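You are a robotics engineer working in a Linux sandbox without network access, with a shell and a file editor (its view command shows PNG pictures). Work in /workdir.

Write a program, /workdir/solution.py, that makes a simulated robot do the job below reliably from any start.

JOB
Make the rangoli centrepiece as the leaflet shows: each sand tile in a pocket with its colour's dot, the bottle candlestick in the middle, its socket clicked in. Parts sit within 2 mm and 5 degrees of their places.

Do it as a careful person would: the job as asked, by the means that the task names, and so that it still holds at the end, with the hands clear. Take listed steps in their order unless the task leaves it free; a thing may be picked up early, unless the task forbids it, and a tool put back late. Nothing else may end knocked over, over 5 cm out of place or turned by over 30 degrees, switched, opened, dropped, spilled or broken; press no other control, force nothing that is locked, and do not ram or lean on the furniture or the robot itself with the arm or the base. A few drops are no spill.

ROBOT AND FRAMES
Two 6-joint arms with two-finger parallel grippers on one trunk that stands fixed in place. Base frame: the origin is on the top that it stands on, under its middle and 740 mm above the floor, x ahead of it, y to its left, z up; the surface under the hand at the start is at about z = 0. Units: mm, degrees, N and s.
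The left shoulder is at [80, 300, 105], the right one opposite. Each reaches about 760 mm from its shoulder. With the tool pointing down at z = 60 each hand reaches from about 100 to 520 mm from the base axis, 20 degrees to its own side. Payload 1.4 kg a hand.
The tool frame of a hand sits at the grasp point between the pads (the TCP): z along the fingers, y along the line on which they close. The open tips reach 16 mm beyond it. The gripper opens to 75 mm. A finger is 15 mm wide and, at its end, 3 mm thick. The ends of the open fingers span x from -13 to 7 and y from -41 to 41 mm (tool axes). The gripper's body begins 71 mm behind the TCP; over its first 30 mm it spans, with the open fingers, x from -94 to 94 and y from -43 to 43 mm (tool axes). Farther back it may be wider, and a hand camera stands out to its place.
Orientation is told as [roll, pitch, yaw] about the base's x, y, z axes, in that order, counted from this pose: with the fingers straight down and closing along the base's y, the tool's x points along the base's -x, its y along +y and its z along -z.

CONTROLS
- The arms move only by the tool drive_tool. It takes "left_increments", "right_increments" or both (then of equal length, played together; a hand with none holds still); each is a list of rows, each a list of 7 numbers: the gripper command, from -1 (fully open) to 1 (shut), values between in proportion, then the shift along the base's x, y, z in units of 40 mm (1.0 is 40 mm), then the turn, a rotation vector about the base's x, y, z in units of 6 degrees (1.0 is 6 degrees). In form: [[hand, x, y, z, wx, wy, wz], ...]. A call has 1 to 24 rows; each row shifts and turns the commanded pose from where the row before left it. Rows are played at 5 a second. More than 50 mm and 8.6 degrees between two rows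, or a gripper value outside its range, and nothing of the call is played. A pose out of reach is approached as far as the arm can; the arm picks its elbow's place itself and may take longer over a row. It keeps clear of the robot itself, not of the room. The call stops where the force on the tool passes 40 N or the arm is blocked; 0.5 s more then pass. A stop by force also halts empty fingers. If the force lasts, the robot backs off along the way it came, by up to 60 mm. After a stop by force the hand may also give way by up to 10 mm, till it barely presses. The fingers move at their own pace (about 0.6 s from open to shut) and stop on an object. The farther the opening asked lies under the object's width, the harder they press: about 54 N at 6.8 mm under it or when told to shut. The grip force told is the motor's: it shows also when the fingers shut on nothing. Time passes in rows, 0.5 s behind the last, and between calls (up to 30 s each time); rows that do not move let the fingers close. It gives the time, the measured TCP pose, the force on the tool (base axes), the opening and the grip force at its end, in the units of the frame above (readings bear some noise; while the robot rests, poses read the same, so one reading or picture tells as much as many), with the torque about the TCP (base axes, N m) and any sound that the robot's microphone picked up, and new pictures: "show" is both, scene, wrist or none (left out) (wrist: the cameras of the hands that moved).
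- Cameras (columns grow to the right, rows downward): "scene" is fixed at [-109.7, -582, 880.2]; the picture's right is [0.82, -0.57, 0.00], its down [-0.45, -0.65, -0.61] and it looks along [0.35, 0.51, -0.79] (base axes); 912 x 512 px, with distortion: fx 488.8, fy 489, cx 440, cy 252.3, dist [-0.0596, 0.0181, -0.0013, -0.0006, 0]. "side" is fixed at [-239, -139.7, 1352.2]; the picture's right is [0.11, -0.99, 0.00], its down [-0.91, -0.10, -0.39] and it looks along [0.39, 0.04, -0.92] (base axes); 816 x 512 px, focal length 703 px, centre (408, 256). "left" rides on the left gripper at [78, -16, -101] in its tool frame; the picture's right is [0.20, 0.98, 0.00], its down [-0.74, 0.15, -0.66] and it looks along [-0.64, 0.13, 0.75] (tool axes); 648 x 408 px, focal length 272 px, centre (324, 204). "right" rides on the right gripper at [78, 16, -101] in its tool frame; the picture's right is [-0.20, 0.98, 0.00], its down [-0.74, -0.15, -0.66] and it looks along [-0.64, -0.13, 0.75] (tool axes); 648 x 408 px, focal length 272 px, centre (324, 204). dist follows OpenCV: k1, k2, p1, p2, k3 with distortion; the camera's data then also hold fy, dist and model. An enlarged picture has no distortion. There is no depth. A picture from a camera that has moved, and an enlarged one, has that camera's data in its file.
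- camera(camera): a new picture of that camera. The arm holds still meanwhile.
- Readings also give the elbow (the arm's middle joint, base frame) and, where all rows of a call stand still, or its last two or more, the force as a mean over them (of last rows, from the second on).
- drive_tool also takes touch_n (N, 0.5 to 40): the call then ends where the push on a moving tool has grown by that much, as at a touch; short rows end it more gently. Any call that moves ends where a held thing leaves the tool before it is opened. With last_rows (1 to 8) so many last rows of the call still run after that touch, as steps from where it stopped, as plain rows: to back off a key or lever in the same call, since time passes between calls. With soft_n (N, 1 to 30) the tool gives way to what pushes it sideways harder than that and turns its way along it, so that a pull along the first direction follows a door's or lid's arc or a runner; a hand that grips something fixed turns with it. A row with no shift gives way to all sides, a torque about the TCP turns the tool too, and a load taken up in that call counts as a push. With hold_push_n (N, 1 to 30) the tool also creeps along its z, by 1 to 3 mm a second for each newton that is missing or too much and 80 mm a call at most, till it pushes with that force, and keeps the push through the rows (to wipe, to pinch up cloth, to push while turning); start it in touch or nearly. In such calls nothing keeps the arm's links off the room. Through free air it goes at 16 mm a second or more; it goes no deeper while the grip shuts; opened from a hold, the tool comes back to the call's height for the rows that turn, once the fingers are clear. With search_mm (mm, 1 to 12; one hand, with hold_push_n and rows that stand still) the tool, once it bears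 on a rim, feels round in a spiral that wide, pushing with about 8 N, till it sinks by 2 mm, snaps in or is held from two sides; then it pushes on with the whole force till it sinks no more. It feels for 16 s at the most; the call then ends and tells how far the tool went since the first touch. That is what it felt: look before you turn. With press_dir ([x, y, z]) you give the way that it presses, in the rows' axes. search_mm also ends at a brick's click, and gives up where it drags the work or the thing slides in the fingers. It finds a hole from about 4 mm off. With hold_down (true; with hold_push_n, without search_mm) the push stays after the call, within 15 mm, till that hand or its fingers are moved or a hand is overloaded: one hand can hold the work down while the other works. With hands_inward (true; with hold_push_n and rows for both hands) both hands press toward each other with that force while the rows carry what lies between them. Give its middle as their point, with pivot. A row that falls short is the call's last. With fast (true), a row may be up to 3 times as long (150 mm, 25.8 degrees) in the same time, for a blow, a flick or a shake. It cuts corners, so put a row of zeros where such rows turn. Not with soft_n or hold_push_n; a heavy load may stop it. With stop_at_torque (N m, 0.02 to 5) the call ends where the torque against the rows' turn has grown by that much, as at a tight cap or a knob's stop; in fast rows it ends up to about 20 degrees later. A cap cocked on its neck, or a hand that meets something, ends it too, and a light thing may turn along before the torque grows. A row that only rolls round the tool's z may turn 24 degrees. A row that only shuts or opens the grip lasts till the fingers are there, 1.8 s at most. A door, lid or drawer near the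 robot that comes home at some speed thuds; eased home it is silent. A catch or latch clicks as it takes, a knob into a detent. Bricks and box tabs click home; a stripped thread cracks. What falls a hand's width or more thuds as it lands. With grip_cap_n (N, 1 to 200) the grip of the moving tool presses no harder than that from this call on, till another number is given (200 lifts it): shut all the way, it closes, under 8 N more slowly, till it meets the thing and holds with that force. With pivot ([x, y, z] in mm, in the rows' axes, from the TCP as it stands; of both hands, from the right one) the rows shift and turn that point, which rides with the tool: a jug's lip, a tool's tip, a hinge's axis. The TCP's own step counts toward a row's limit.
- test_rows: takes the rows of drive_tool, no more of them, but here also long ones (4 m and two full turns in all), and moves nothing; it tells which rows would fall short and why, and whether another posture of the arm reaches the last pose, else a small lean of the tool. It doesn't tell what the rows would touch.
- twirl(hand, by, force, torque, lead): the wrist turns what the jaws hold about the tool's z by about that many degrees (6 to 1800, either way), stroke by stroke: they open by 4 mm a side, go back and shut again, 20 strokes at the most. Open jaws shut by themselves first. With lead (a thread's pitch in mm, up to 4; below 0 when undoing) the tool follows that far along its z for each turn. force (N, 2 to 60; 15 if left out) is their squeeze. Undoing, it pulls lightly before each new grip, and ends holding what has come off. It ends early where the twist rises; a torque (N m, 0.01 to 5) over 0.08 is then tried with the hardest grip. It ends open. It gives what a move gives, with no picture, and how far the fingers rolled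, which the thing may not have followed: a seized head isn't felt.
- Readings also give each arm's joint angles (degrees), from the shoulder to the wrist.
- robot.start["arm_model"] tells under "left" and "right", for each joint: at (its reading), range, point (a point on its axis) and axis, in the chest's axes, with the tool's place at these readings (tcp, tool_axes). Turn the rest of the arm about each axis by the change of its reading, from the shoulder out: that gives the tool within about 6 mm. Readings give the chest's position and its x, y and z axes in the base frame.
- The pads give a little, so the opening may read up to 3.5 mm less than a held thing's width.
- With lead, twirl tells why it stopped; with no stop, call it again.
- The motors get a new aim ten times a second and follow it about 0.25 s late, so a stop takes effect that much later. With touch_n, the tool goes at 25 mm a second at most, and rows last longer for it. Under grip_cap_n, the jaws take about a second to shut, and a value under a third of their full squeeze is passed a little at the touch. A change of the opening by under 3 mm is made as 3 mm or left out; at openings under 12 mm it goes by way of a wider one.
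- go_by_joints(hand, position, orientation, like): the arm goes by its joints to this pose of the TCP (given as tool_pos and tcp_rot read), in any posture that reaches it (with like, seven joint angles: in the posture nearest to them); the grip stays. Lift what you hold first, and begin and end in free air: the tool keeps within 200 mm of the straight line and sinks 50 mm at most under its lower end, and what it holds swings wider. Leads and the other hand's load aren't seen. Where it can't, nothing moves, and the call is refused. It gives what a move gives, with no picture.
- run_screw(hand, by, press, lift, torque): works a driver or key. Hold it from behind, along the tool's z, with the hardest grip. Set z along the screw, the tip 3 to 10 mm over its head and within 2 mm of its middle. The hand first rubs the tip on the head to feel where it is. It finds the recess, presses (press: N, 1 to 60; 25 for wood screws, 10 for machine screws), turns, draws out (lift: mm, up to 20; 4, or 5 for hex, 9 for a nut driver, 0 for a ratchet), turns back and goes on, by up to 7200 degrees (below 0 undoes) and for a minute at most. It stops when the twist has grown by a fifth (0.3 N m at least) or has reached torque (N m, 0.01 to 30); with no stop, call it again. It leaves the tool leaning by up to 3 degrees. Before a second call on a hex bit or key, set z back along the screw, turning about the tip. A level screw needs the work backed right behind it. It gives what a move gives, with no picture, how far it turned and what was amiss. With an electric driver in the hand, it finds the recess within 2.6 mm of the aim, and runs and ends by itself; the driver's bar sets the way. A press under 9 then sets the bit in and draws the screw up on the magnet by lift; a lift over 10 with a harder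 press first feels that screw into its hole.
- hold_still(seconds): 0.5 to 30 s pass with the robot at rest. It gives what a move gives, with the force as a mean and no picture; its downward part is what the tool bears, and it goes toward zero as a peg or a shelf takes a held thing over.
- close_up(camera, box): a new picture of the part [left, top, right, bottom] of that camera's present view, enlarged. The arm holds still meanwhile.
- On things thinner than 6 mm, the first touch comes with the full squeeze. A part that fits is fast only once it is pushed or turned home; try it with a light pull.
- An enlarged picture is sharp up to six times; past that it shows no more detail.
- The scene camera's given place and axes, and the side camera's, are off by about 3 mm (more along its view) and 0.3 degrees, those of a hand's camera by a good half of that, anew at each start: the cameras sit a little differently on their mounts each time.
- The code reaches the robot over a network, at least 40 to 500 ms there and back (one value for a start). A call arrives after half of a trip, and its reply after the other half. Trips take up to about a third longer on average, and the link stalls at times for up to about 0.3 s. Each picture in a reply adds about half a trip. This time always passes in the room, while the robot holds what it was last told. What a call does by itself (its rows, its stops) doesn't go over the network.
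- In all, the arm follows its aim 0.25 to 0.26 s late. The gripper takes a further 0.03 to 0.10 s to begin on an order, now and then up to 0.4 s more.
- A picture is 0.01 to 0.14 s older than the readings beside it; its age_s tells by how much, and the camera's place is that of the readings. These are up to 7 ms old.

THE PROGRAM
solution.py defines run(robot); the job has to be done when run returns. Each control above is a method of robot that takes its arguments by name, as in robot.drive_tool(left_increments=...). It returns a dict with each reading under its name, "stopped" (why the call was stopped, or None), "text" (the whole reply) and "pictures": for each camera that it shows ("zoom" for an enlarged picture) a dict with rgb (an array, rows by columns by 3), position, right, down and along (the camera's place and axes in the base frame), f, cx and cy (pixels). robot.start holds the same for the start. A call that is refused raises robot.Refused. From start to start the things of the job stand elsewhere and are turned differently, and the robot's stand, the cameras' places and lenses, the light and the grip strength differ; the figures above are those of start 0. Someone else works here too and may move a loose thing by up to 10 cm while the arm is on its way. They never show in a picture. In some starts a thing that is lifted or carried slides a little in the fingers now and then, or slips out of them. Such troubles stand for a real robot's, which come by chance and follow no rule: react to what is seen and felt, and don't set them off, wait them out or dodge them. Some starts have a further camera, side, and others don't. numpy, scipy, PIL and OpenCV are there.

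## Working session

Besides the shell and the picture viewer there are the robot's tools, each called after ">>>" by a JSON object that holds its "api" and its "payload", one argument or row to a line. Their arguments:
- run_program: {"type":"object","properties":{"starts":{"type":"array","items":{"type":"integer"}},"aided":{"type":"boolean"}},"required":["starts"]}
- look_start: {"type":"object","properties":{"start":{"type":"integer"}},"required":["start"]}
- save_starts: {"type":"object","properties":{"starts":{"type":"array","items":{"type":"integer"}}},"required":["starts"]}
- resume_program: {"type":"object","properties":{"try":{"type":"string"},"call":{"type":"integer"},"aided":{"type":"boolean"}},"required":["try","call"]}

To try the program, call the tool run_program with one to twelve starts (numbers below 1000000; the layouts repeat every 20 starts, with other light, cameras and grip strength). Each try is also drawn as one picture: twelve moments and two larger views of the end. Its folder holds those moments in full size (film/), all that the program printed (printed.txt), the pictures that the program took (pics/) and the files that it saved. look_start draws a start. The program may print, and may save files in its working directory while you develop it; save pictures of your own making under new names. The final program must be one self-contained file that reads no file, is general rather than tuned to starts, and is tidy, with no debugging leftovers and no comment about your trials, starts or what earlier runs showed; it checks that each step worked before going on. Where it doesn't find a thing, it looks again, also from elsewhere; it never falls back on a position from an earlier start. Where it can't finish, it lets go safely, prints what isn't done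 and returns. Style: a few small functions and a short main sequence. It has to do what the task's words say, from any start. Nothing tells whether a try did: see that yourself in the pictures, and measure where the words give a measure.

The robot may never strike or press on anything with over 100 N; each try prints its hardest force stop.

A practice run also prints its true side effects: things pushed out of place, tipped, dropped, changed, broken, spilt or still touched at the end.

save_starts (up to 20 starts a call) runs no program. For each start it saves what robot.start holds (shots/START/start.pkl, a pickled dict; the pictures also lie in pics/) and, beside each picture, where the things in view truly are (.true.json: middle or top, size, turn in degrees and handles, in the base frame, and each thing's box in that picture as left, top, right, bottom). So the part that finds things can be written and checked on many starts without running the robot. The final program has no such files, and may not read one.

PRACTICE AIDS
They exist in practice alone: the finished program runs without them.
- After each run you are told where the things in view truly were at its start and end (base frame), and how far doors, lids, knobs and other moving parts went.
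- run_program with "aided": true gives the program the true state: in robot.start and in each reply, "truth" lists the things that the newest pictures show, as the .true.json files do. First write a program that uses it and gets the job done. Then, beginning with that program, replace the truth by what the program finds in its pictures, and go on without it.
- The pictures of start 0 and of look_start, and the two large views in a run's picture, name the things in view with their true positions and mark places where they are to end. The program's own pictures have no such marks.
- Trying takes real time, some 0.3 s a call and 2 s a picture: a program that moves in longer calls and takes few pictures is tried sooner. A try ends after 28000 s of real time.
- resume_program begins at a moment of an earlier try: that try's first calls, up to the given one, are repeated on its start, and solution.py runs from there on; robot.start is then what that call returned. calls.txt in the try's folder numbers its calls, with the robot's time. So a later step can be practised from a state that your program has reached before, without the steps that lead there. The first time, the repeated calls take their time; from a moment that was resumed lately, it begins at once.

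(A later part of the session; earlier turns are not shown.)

View /workdir/v/scenes0.png

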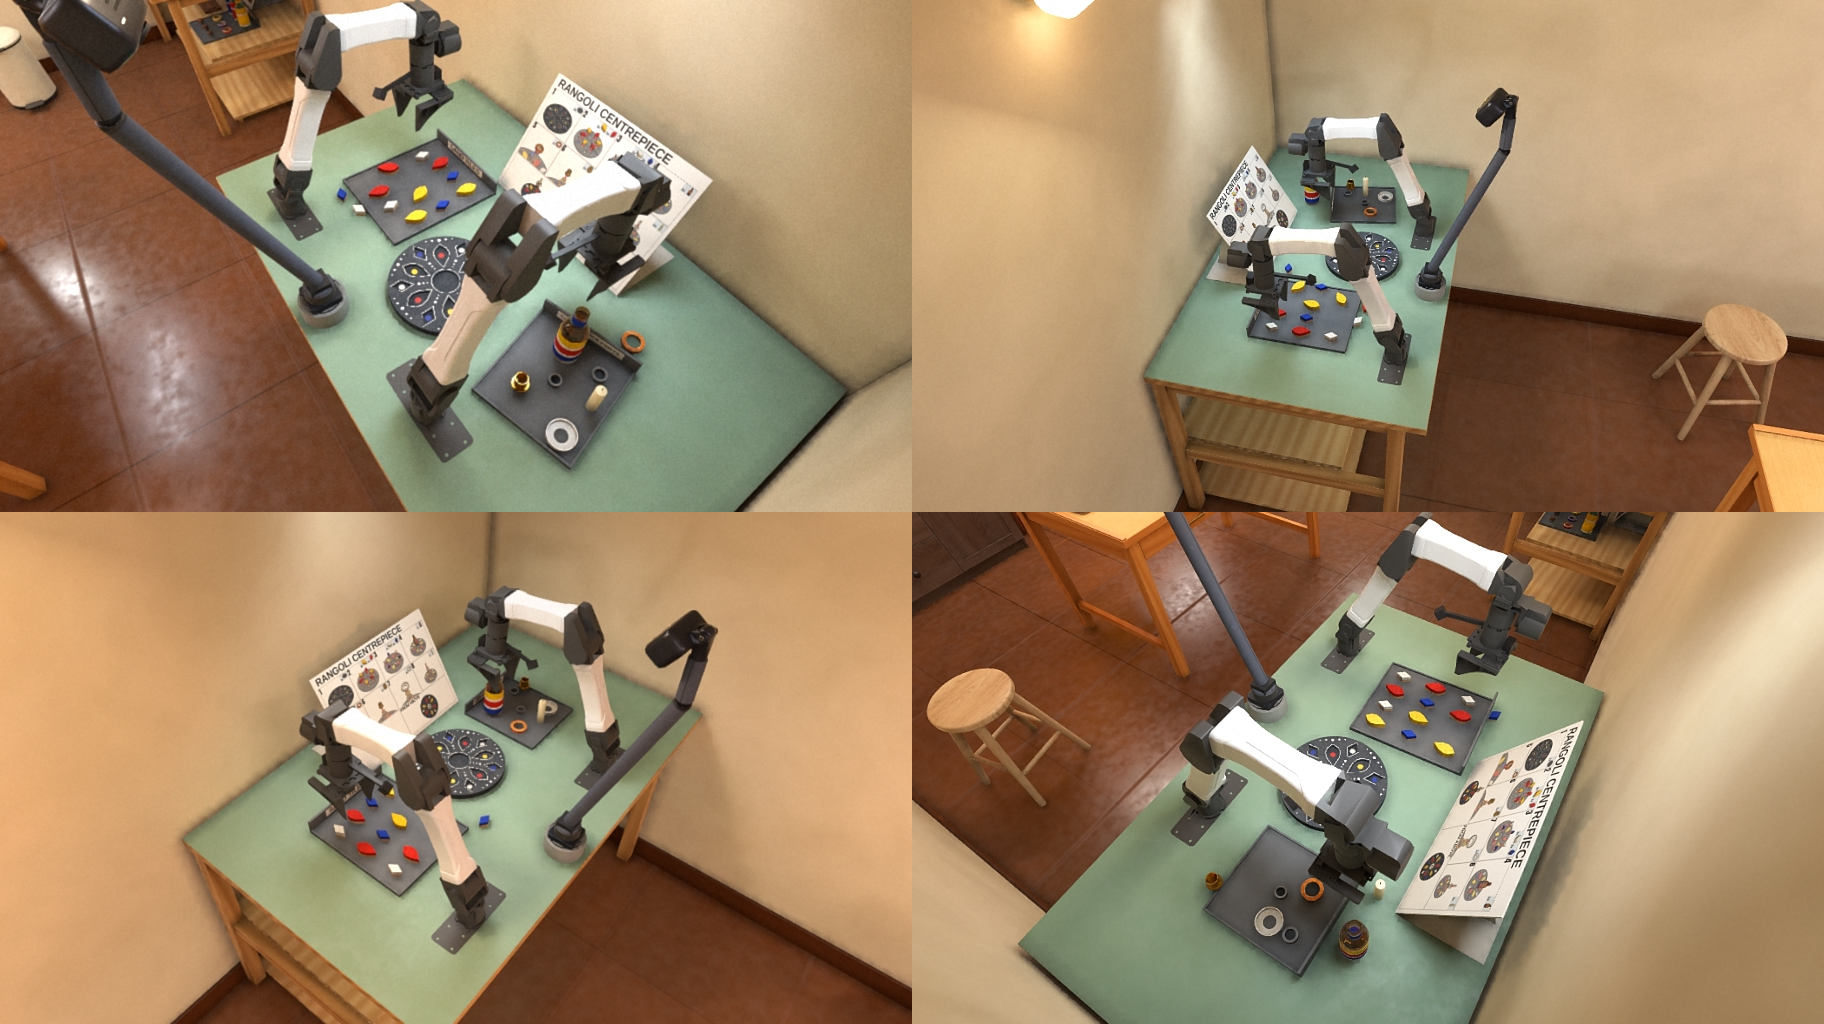

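View /workdir/v/scenes4.png

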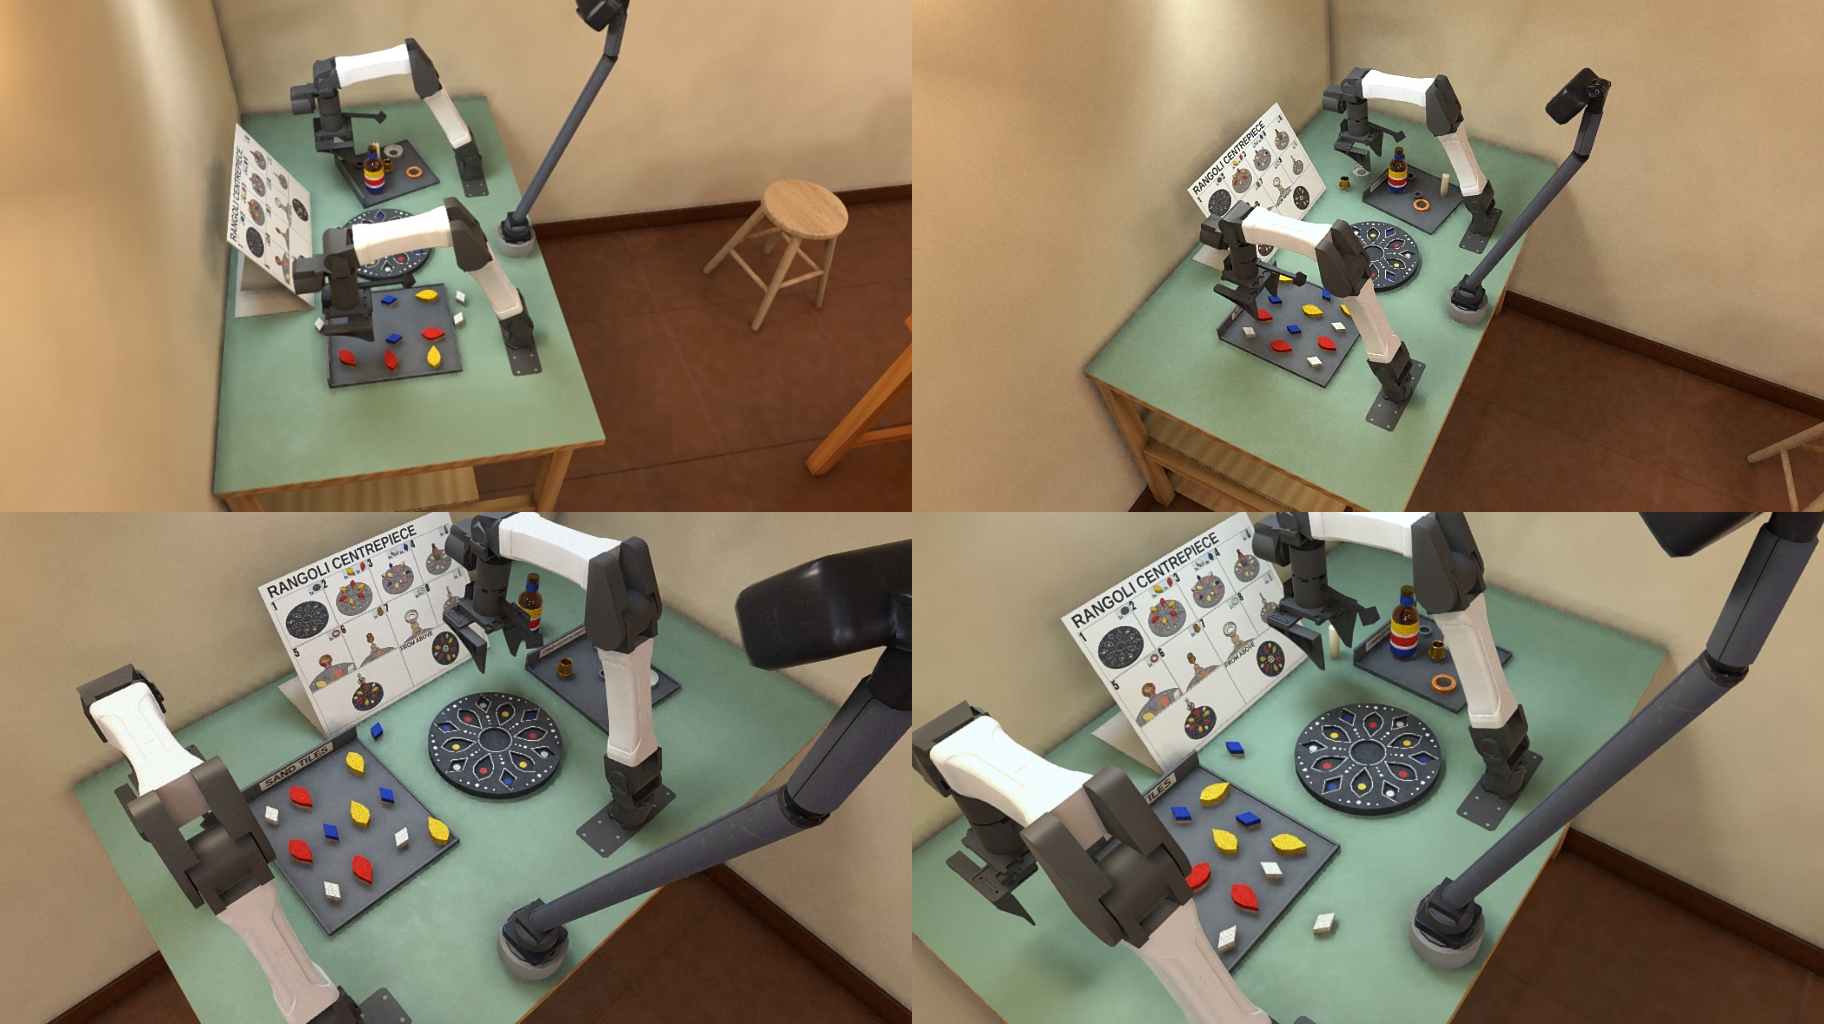

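```bash
cd /workdir; cat > solution.py <<'E'
import numpy as np
def run(robot):
    up=[[-1,0,0,1,0,0,0]]*4
    r=robot.drive_tool(left_increments=up,right_increments=up)
    print(r['text'])
    l=[[-1,-0.5,1,0,0,0,0]]*5
    rr=[[-1,-0.5,-1,0,0,0,0]]*5
    r=robot.drive_tool(left_increments=l,right_increments=rr,show='both')
    print(r['text'])
    for cam in ['side','scene']:
        r=robot.camera(camera=cam); print(r['text'])
    for box in [[335,20,570,185],[340,40,455,105],[445,45,560,115],[340,85,455,135],[440,88,555,140],[340,120,455,175],[440,125,555,180],[345,230,485,365],[490,190,640,360]]:
        r=robot.close_up(camera='side',box=box)
        p=r['pictures']['zoom']; print(r['text'],p['rgb'].shape,{k:v for k,v in p.items() if k!='rgb'})
    for box in [[500,290,660,480],[490,60,720,290]]:
        r=robot.close_up(camera='scene',box=box)
        p=r['pictures']['zoom']; print(r['text'],p['rgb'].shape,{k:v for k,v in p.items() if k!='rgb'})
E
```

```text
(no output)
```

>>> {"api": "run_program", "payload": {
  "starts": [0],
  "aided": true
}}

```text
start 0: the program ran to its end; ended at 8 s after 15 calls; force stops 0; side effects: none; picture: runs/002_start0/film.png
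truly, at the start (base frame, mm): rangoli slate middle [241.0, -96.0, 10.0], turned 93.0 degrees; red petal tile middle [257.0, 219.0, 15.0], turned -8.0 degrees; yellow petal tile middle [336.0, 154.0, 15.0], turned 28.0 degrees; red petal tile middle [441.0, 219.0, 15.0], turned 9.0 degrees; yellow petal tile middle [288.0, 96.0, 15.0], turned -10.0 degrees; red petal tile middle [320.0, 281.0, 15.0], turned -29.0 degrees; yellow petal tile middle [441.0, 103.0, 15.0], turned -8.0 degrees; blue diamond tile middle [362.0, 92.0, 15.0], turned 179.0 degrees; white diamond tile middle [189.0, 199.0, 9.0], turned 113.0 degrees; blue diamond tile middle [441.0, 161.0, 15.0], turned 6.0 degrees; white diamond tile middle [257.0, 161.0, 15.0], turned 3.0 degrees; blue diamond tile middle [179.0, 269.0, 9.0], turned -105.0 degrees; white diamond tile middle [419.0, 271.0, 15.0], turned -8.0 degrees; striped stubby bottle middle [344.0, -362.0, 81.0], turned -106.0 degrees; orange neck ring middle [471.0, -424.0, 6.0], turned -1.0 degrees; drip dish middle [224.0, -480.0, 12.0], turned 138.0 degrees
truly, at the end (base frame, mm): rangoli slate middle [241.0, -96.0, 10.0], turned 93.0 degrees; red petal tile middle [257.0, 219.0, 15.0], turned -8.0 degrees; yellow petal tile middle [336.0, 154.0, 15.0], turned 28.0 degrees; red petal tile middle [441.0, 219.0, 15.0], turned 9.0 degrees; yellow petal tile middle [288.0, 96.0, 15.0], turned -10.0 degrees; red petal tile middle [320.0, 281.0, 15.0], turned -29.0 degrees; yellow petal tile middle [441.0, 103.0, 15.0], turned -8.0 degrees; blue diamond tile middle [362.0, 92.0, 15.0], turned 179.0 degrees; white diamond tile middle [189.0, 199.0, 9.0], turned 113.0 degrees; blue diamond tile middle [441.0, 161.0, 15.0], turned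 6.0 degrees; white diamond tile middle [257.0, 161.0, 15.0], turned 3.0 degrees; blue diamond tile middle [179.0, 269.0, 9.0], turned -105.0 degrees; white diamond tile middle [419.0, 271.0, 15.0], turned -8.0 degrees; striped stubby bottle middle [294.0, -449.0, 32.0], turned -26.0 degrees; orange neck ring middle [471.0, -424.0, 6.0], turned -1.0 degrees; drip dish middle [224.0, -480.0, 12.0], turned 138.0 degrees
array([-0.9148, -0.102 , -0.3908]), 'along': array([ 0.3884,  0.0433, -0.9205]), 'f': 4990.8, 'cx': -262.5, 'cy': 1504.8, 'age_s': 0.089}
7.10 times; it has an f, cx and cy of its own (512, 816, 3) {'position': array([-239. , -139.7, 1352.2]), 'right': array([ 0.1108, -0.9938,  0.    ]), 'down': array([-0.9148, -0.102 , -0.3908]), 'along': array([ 0.3884,  0.0433, -0.9205]), 'f': 4990.8, 'cx': 482.5, 'cy': 1292.0, 'age_s': 0.081}
7.10 times; it has an f, cx and cy of its own (512, 816, 3) {'position': array([-239. , -139.7, 1352.2]), 'right': array([ 0.1108, -0.9938,  0.    ]), 'down': array([-0.9148, -0.102 , -0.3908]), 'along': array([ 0.3884,  0.0433, -0.9205]), 'f': 4990.8, 'cx': -227.1, 'cy': 1263.6, 'age_s': 0.062}
7.10 times; it has an f, cx and cy of its own (512, 816, 3) {'position': array([-239. , -139.7, 1352.2]), 'right': array([ 0.1108, -0.9938,  0.    ]), 'down': array([-0.9148, -0.102 , -0.3908]), 'along': array([ 0.3884,  0.0433, -0.9205]), 'f': 4990.8, 'cx': 482.5, 'cy': 1025.9, 'age_s': 0.063}
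7.10 times; it has an f, cx and cy of its own (512, 816, 3) {'position': array([-239. , -139.7, 1352.2]), 'right': array([ 0.1108, -0.9938,  0.    ]), 'down': array([-0.9148, -0.102 , -0.3908]), 'along': array([ 0.3884,  0.0433, -0.9205]), 'f': 4990.8, 'cx': -227.1, 'cy': 990.4, 'age_s': 0.055}
3.79 times; it has an f, cx and cy of its own (512, 816, 3) {'position': array([-239. , -139.7, 1352.2]), 'right': array([ 0.1108, -0.9938,  0.    ]), 'down': array([-0.9148, -0.102 , -0.3908]), 'along': array([ 0.3884,  0.0433, -0.9205]), 'f': 2667.5, 'cx': 381.5, 'cy': 98.6, 'age_s': 0.113}
3.01 times; it has an f, cx and cy of its own (512, 816, 3) {'position': array([-239. , -139.7, 1352.2]), 'right': array([ 0.1108, -0.9938,  0.    ]), 'down': array([-0.9148, -0.102 , -0.3908]), 'along': array([ 0.3884,  0.0433, -0.9205]), 'f': 2118.3, 'cx': -64.8, 'cy': 198.8, 'age_s': 0.094}
2.62 times; it has an f, cx and cy of its own (514, 912, 3) {'position': array([-109.7, -582. ,  880.2]), 'right': array([ 0.824 , -0.5666,  0.    ]), 'down': array([-0.4468, -0.6499, -0.6148]), 'along': array([ 0.3484,  0.5066, -0.7887]), 'f': 1281.9, 'cx': 81.1, 'cy': -99.0, 'age_s': 0.115}
2.18 times; it has an f, cx and cy of its own (514, 912, 3) {'position': array([-109.7, -582. ,  880.2]), 'right': array([ 0.824 , -0.5666,  0.    ]), 'down': array([-0.4468, -0.6499, -0.6148]), 'along': array([ 0.3484,  0.5066, -0.7887]), 'f': 1066.1, 'cx': 87.9, 'cy': 429.3, 'age_s': 0.096}
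```

View /workdir/runs/002_start0/film.png

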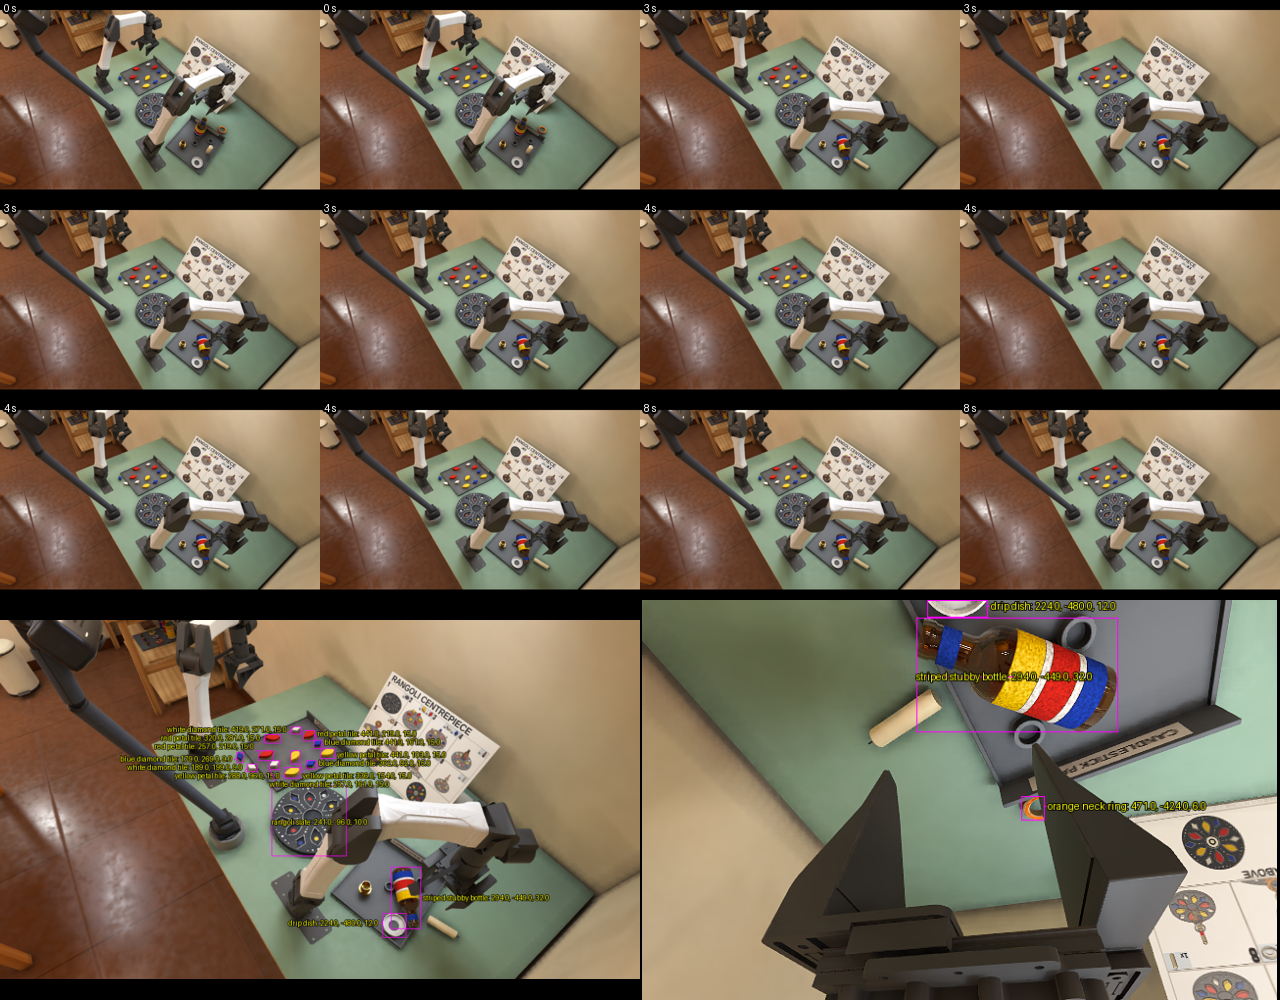

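```bash
cd /workdir/runs/002_start0; ls . pics film; cat calls.txt; head -50 printed.txt | cut -c1-200
```

```text
.:
calls.txt
film
film.png
pics
printed.txt
solution.py

film:
00_0s.png
01_0s.png
02_3s.png
03_3s.png
04_3s.png
05_3s.png
06_4s.png
07_4s.png
08_4s.png
09_4s.png
10_8s.png
11_8s.png

pics:
000_left.json
000_left.png
000_right.json
000_right.png
000_scene.json
000_scene.png
000_side.json
000_side.png
002_left.json
002_left.png
002_right.json
002_right.png
002_scene.json
002_scene.png
003_side.json
003_side.png
004_scene.json
004_scene.png
005_zoom.json
005_zoom.png
006_zoom.json
006_zoom.png
007_zoom.json
007_zoom.png
008_zoom.json
008_zoom.png
009_zoom.json
009_zoom.png
010_zoom.json
010_zoom.png
011_zoom.json
011_zoom.png
012_zoom.json
012_zoom.png
013_zoom.json
013_zoom.png
014_zoom.json
014_zoom.png
015_zoom.json
015_zoom.png
1 0.9 s drive_tool
2 2.7 s drive_tool
3 3.3 s camera
4 3.7 s camera
5 4.1 s close_up
6 4.6 s close_up
7 5.0 s close_up
8 5.3 s close_up
9 5.7 s close_up
10 6.1 s close_up
11 6.5 s close_up
12 6.9 s close_up
13 7.3 s close_up
14 7.7 s close_up
15 8.1 s close_up
time_s: 0.9
left_tool_pos: [398.6, 299.0, 154.4]
left_tcp_rot: [-0.1, -0.5, 0.1]
left_force: [5.3, -0.4, 3.6]
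left_torque: [0.0, 0.07, 0.04]
left_width: 75.1
left_grip_force: 0.2
left_joint angles: [0.1, 25.6, 0.0, 66.3, 87.7, 89.9, 0.2]
left_elbow: [194.1, 299.9, 343.2]
left hand out of reach, approached as far as the arm can: row 1 (row 1: joint 4 at its end (1 is at the shoulder); short by 16.0 mm and 0.0 degrees)
right_tool_pos: [398.2, -297.5, 155.0]
right_tcp_rot: [0.1, -0.5, 0.0]
right_force: [6.6, 0.1, 2.1]
right_torque: [0.0, 0.03, 0.04]
right_width: 75.1
right_grip_force: 0.1
right_joint angles: [0.3, 25.5, 0.0, 66.3, 87.7, 89.9, 0.4]
right_elbow: [194.0, -299.1, 343.1]
right hand out of reach, approached as far as the arm can: row 1 (row 1: joint 4 at its end (1 is at the shoulder); short by 16.0 mm and 0.0 degrees)
left joints allow a turn about the tool's z of: [120.0, -120.0]
right joints allow a turn about the tool's z of: [120.0, -120.0]
chest position: [-0.1, -0.1, 105.0]
chest axes: [[1.0, 0.0, 0.0], [0.0, 1.0, 0.0], [0.0, 0.0, 1.0]]
time_s: 2.7
left_tool_pos: [295.9, 496.5, 155.2]
left_tcp_rot: [0.2, -0.4, 0.1]
left_force: [-4.3, -3.5, -2.5]
left_torque: [0.09, -0.03, 0.03]
left_width: 75.1
left_grip_force: 0.0
left_joint angles: [-35.2, 15.6, 0.0, 79.9, 84.1, 89.9, -35.0]
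left_elbow: [133.9, 351.8, 358.8]
right_tool_pos: [299.2, -497.2, 152.9]
right_tcp_rot: [-0.1, -0.4, -0.2]
right_force: [-1.4, 2.0, -0.6]
right_torque: [-0.02, 0.02, -0.08]
right_width: 75.1
right_grip_force: 0.1
right_joint angles: [-34.9, 16.2, 0.0, 79.6, 83.8, 89.8, -34.8]
right_elbow: [137.0, -353.9, 359.0]
left joints allow a turn about the tool's z of: [80.0, -160.0]
right joints allow a turn about the tool's z of: [160.0, -80.0]
chest position: [-0.1, -0.1, 105.0]
chest axes: [[1.0, 0.0, 0.0], [0.0, 1.0, 0.0], [0.0, 0.0, 1.0]]
taken
taken
3.10 times; it has an f, cx and cy of its own (512, 816, 3) {'position': array([-239. , -139.7, 1352.2]), 'right': array([ 0.1108, -0.9938,  0.    ]), 'down': array([-0.9148, -0.102 , -0.3908]), 'alon
7.10 times; it has an f, cx and cy of its own (512, 816, 3) {'position': array([-239. , -139.7, 1352.2]), 'right': array([ 0.1108, -0.9938,  0.    ]), 'down': array([-0.9148, -0.102 , -0.3908]), 'alon
7.10 times; it has an f, cx and cy of its own (512, 816, 3) {'position': array([-239. , -139.7, 1352.2]), 'right': array([ 0.1108, -0.9938,  0.    ]), 'down': array([-0.9148, -0.102 , -0.3908]), 'alon
7.10 times; it has an f, cx and cy of its own (512, 816, 3) {'position': array([-239. , -139.7, 1352.2]), 'right': array([ 0.1108, -0.9938,  0.    ]), 'down': array([-0.9148, -0.102 , -0.3908]), 'alon
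```

View /workdir/runs/002_start0/pics/005_zoom.png

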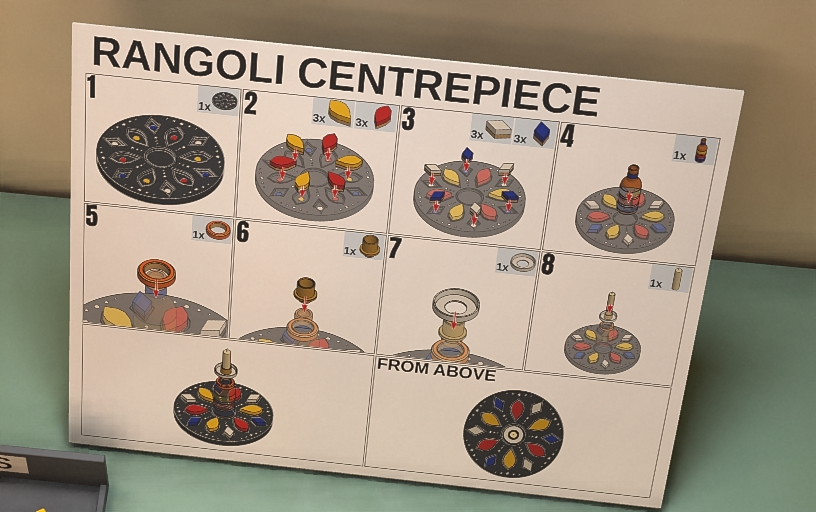

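```bash
cd /workdir; cat > mont.py <<'E'
import sys
from PIL import Image
out,cols,*fs=sys.argv[1:]
cols=int(cols)
ims=[Image.open(f).convert('RGB') for f in fs]
w=max(i.width for i in ims);h=max(i.height for i in ims)
W=Image.new('RGB',(w*cols,h*((len(ims)+cols-1)//cols)))
for k,i in enumerate(ims): W.paste(i,((k%cols)*w,(k//cols)*h))
W.save(out)
E
P=runs/002_start0/pics; python3 mont.py v/a.png 2 $P/006_zoom.png $P/007_zoom.png $P/008_zoom.png $P/009_zoom.png $P/010_zoom.png $P/011_zoom.png
```

```text
(no output)
```

View /workdir/v/a.png

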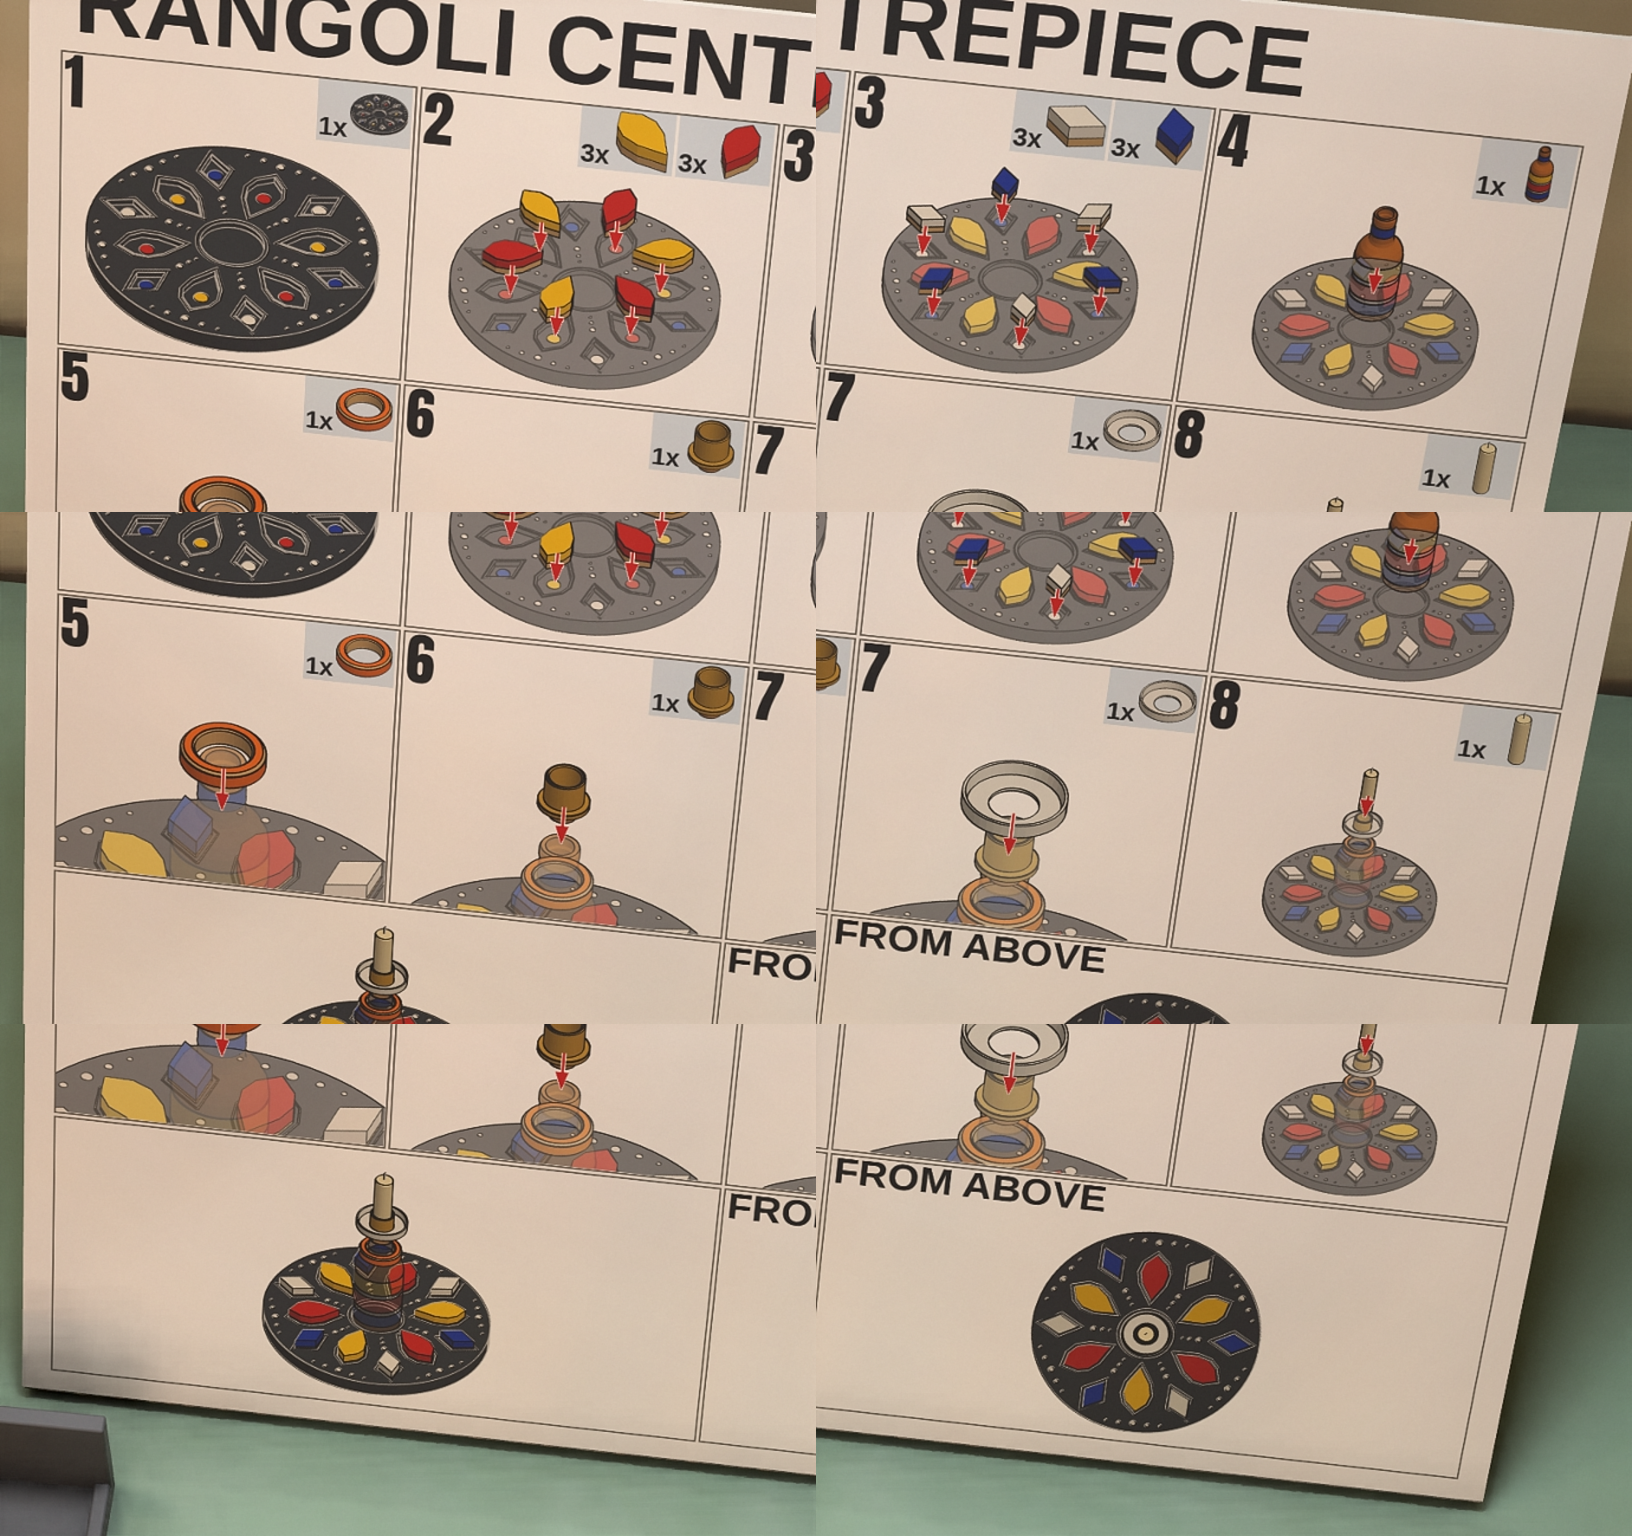

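```bash
cd /workdir; P=runs/002_start0/pics; python3 mont.py v/a.png 2 $P/012_zoom.png $P/013_zoom.png $P/014_zoom.png $P/002_left.png
```

```text
(no output)
```

View /workdir/v/a.png

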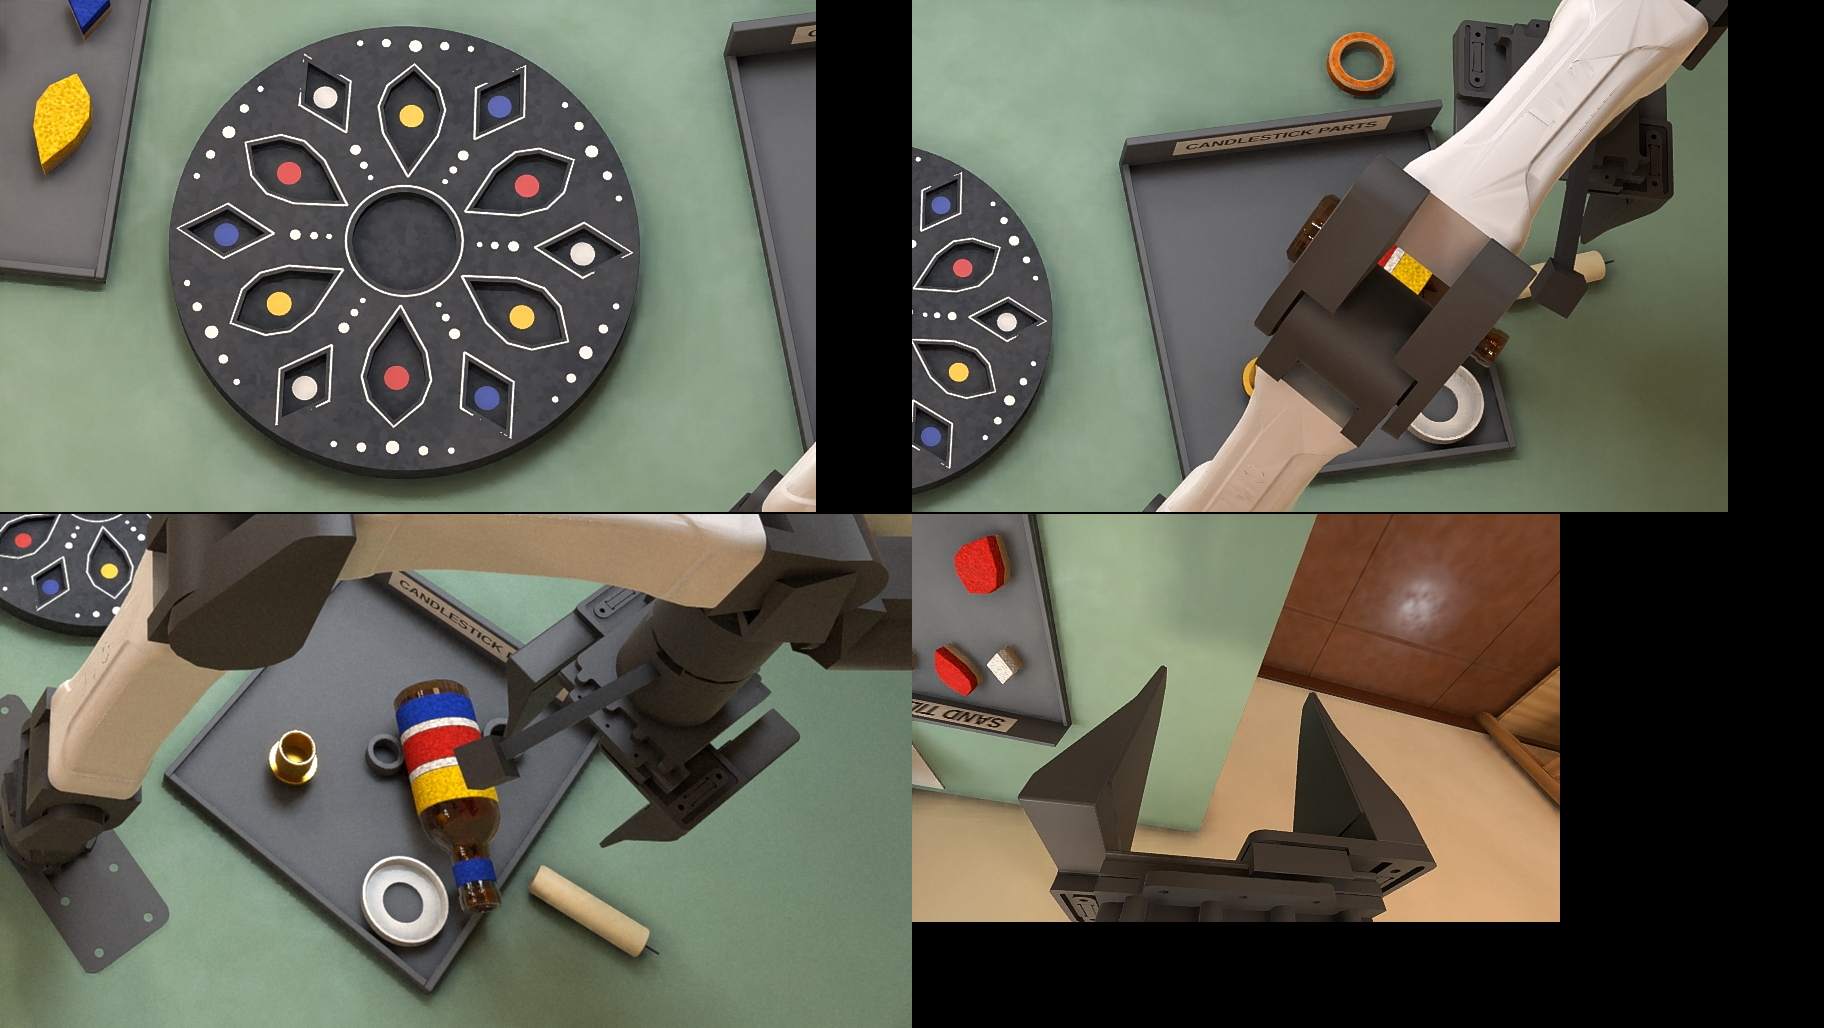

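```bash
cd /workdir; cat > k0.py <<'E'
import pickle,numpy as np,os
from scipy.spatial.transform import Rotation as Ro
for s in range(20):
    if not os.path.exists(f'shots/{s}'): continue
    d=pickle.load(open(f'shots/{s}/start.pkl','rb'))
    out=[]
    for h in ['left','right']:
        m=d['arm_model'][h];P=np.array(m['point']);A=np.array(m['axis']);T=np.array(m['tool_axes']);t=np.array(m['tcp'])
        W=P[6]+A[6]*((P[5]-P[6])@A[6])
        u=P[3]-P[1];f=P[4]-P[3]
        out.append([np.linalg.norm(u),np.linalg.norm(f),np.linalg.norm(W-P[4]),*(T@(t-W)), np.degrees(np.arctan2(np.hypot(*u[:2]),u[2]))-m['at'][1],np.degrees(np.arctan2(np.hypot(*f[:2]),f[2]))-m['at'][1]-m['at'][3]])
    p=d['pictures']['side']
    print(s,np.round(out[0],1),np.round(out[1],1),'side',p['position'],p['f'],p['rgb'].shape,'dist' in p, 'dist' in d['pictures']['scene'],'dist' in d['pictures']['left'])
E
python3 k0.py
```

```text
0 [ 2.641e+02  2.522e+02  7.400e+01  4.390e+01 -1.000e-01  1.663e+02
 -0.000e+00 -1.380e+01] [264.  252.2  74.   44.    0.  166.2  -0.  -13.8] side [-239.  -139.7 1352.2] 703.4 (512, 816, 3) False True False
1 [ 2.641e+02  2.523e+02  7.400e+01  4.400e+01 -1.000e-01  1.663e+02
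 -0.000e+00 -1.380e+01] [264.  252.2  73.9  44.   -0.  166.4   0.  -13.8] side [-170.3 -113.2 1374.7] 703.4 (512, 816, 3) False True False
2 [264.  252.3  74.   44.1  -0.  166.3  -0.  -13.8] [ 2.641e+02  2.522e+02  7.400e+01  4.400e+01  1.000e-01  1.662e+02
  0.000e+00 -1.370e+01] side [  56.9   50.3 1066. ] 564.1 (512, 816, 3) False True False
4 [264.1 252.2  74.   44.    0.  166.3   0.  -13.7] [ 2.640e+02  2.522e+02  7.400e+01  4.400e+01 -1.000e-01  1.663e+02
  0.000e+00 -1.380e+01] side [  -8.6 -218.8 1063. ] 586.2 (512, 816, 3) False True False
5 [264.  252.3  74.   44.    0.  166.3  -0.  -13.8] [264.1 252.2  74.   44.1   0.  166.3   0.  -13.7] side [  31.1   21.7 1072.1] 570.3 (512, 816, 3) False True False
6 [264.  252.2  73.9  44.   -0.  166.3   0.  -13.8] [ 2.641e+02  2.523e+02  7.400e+01  4.400e+01 -1.000e-01  1.663e+02
 -0.000e+00 -1.380e+01] side [ -39.1 -143.5 1054.7] 667.2 (512, 816, 3) False True False
7 [264.1 252.3  74.   44.    0.  166.4  -0.  -13.8] [ 2.641e+02  2.522e+02  7.390e+01  4.400e+01  1.000e-01  1.664e+02
  0.000e+00 -1.370e+01] side [  99.6 -342.3 1087.2] 527.0 (512, 816, 3) False True False
8 [ 2.640e+02  2.522e+02  7.400e+01  4.390e+01  1.000e-01  1.663e+02
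  0.000e+00 -1.380e+01] [264.  252.3  74.   44.   -0.  166.3  -0.  -13.8] side [ 280.6 -268.1 1484.6] 558.8 (512, 816, 3) False True False
9 [264.  252.3  74.   44.    0.  166.3   0.  -13.8] [264.1 252.3  74.   44.1  -0.  166.3  -0.  -13.7] side [ 102.7 -122.2 1086.9] 588.0 (512, 816, 3) False True False
10 [264.  252.3  73.9  44.   -0.  166.3  -0.  -13.7] [264.1 252.3  74.   44.   -0.  166.3  -0.  -13.8] side [  65.6  169.6 1020.3] 582.5 (512, 816, 3) False True False
11 [ 2.640e+02  2.523e+02  7.400e+01  4.390e+01  1.000e-01  1.664e+02
 -0.000e+00 -1.380e+01] [ 2.640e+02  2.522e+02  7.400e+01  4.390e+01 -1.000e-01  1.663e+02
  0.000e+00 -1.380e+01] side [ -40.9   91.5 1043.1] 548.8 (512, 816, 3) False True False
12 [264.  252.2  74.   44.   -0.  166.2   0.  -13.8] [264.  252.3  74.   44.    0.  166.3  -0.  -13.8] side [  39.6  -13.7 1079.6] 669.6 (512, 816, 3) False True False
13 [264.  252.2  74.   44.    0.  166.3   0.  -13.8] [ 2.641e+02  2.522e+02  7.400e+01  4.400e+01  1.000e-01  1.663e+02
  0.000e+00 -1.380e+01] side [  20.3   16.8 1063.6] 703.4 (512, 816, 3) False True False
14 [264.1 252.3  74.   44.    0.  166.3  -0.  -13.8] [264.  252.2  74.   44.    0.  166.3  -0.  -13.8] side [  11.1   90.4 1040.1] 532.7 (512, 816, 3) False True False
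15 [264.  252.2  74.   44.    0.  166.3   0.  -13.8] [264.  252.3  74.   44.    0.  166.3  -0.  -13.8] side [  94.9  132.2 1051.5] 490.0 (512, 816, 3) False True False
16 [264.  252.2  74.   44.    0.  166.3   0.  -13.8] [264.1 252.3  74.   44.   -0.  166.3  -0.  -13.7] side [  52.8 -147.3 1072.8] 647.7 (512, 816, 3) False True False
17 [ 2.641e+02  2.522e+02  7.400e+01  4.400e+01  1.000e-01  1.663e+02
 -0.000e+00 -1.380e+01] [264.1 252.2  74.   44.    0.  166.3   0.  -13.8] side [ 382.3  319.8 1429.9] 703.4 (512, 816, 3) False True False
18 [264.  252.3  74.   44.   -0.  166.3  -0.  -13.8] [264.1 252.2  74.1  44.   -0.  166.2  -0.  -13.8] side [ 459.9 -302.9 1051.1] 435.5 (512, 816, 3) False True False
19 [264.  252.3  74.   44.1  -0.  166.3  -0.  -13.8] [ 2.640e+02  2.522e+02  7.400e+01  4.400e+01  1.000e-01  1.663e+02
 -0.000e+00 -1.380e+01] side [-241.2 -186.4 1346.2] 703.4 (512, 816, 3) False True False
```

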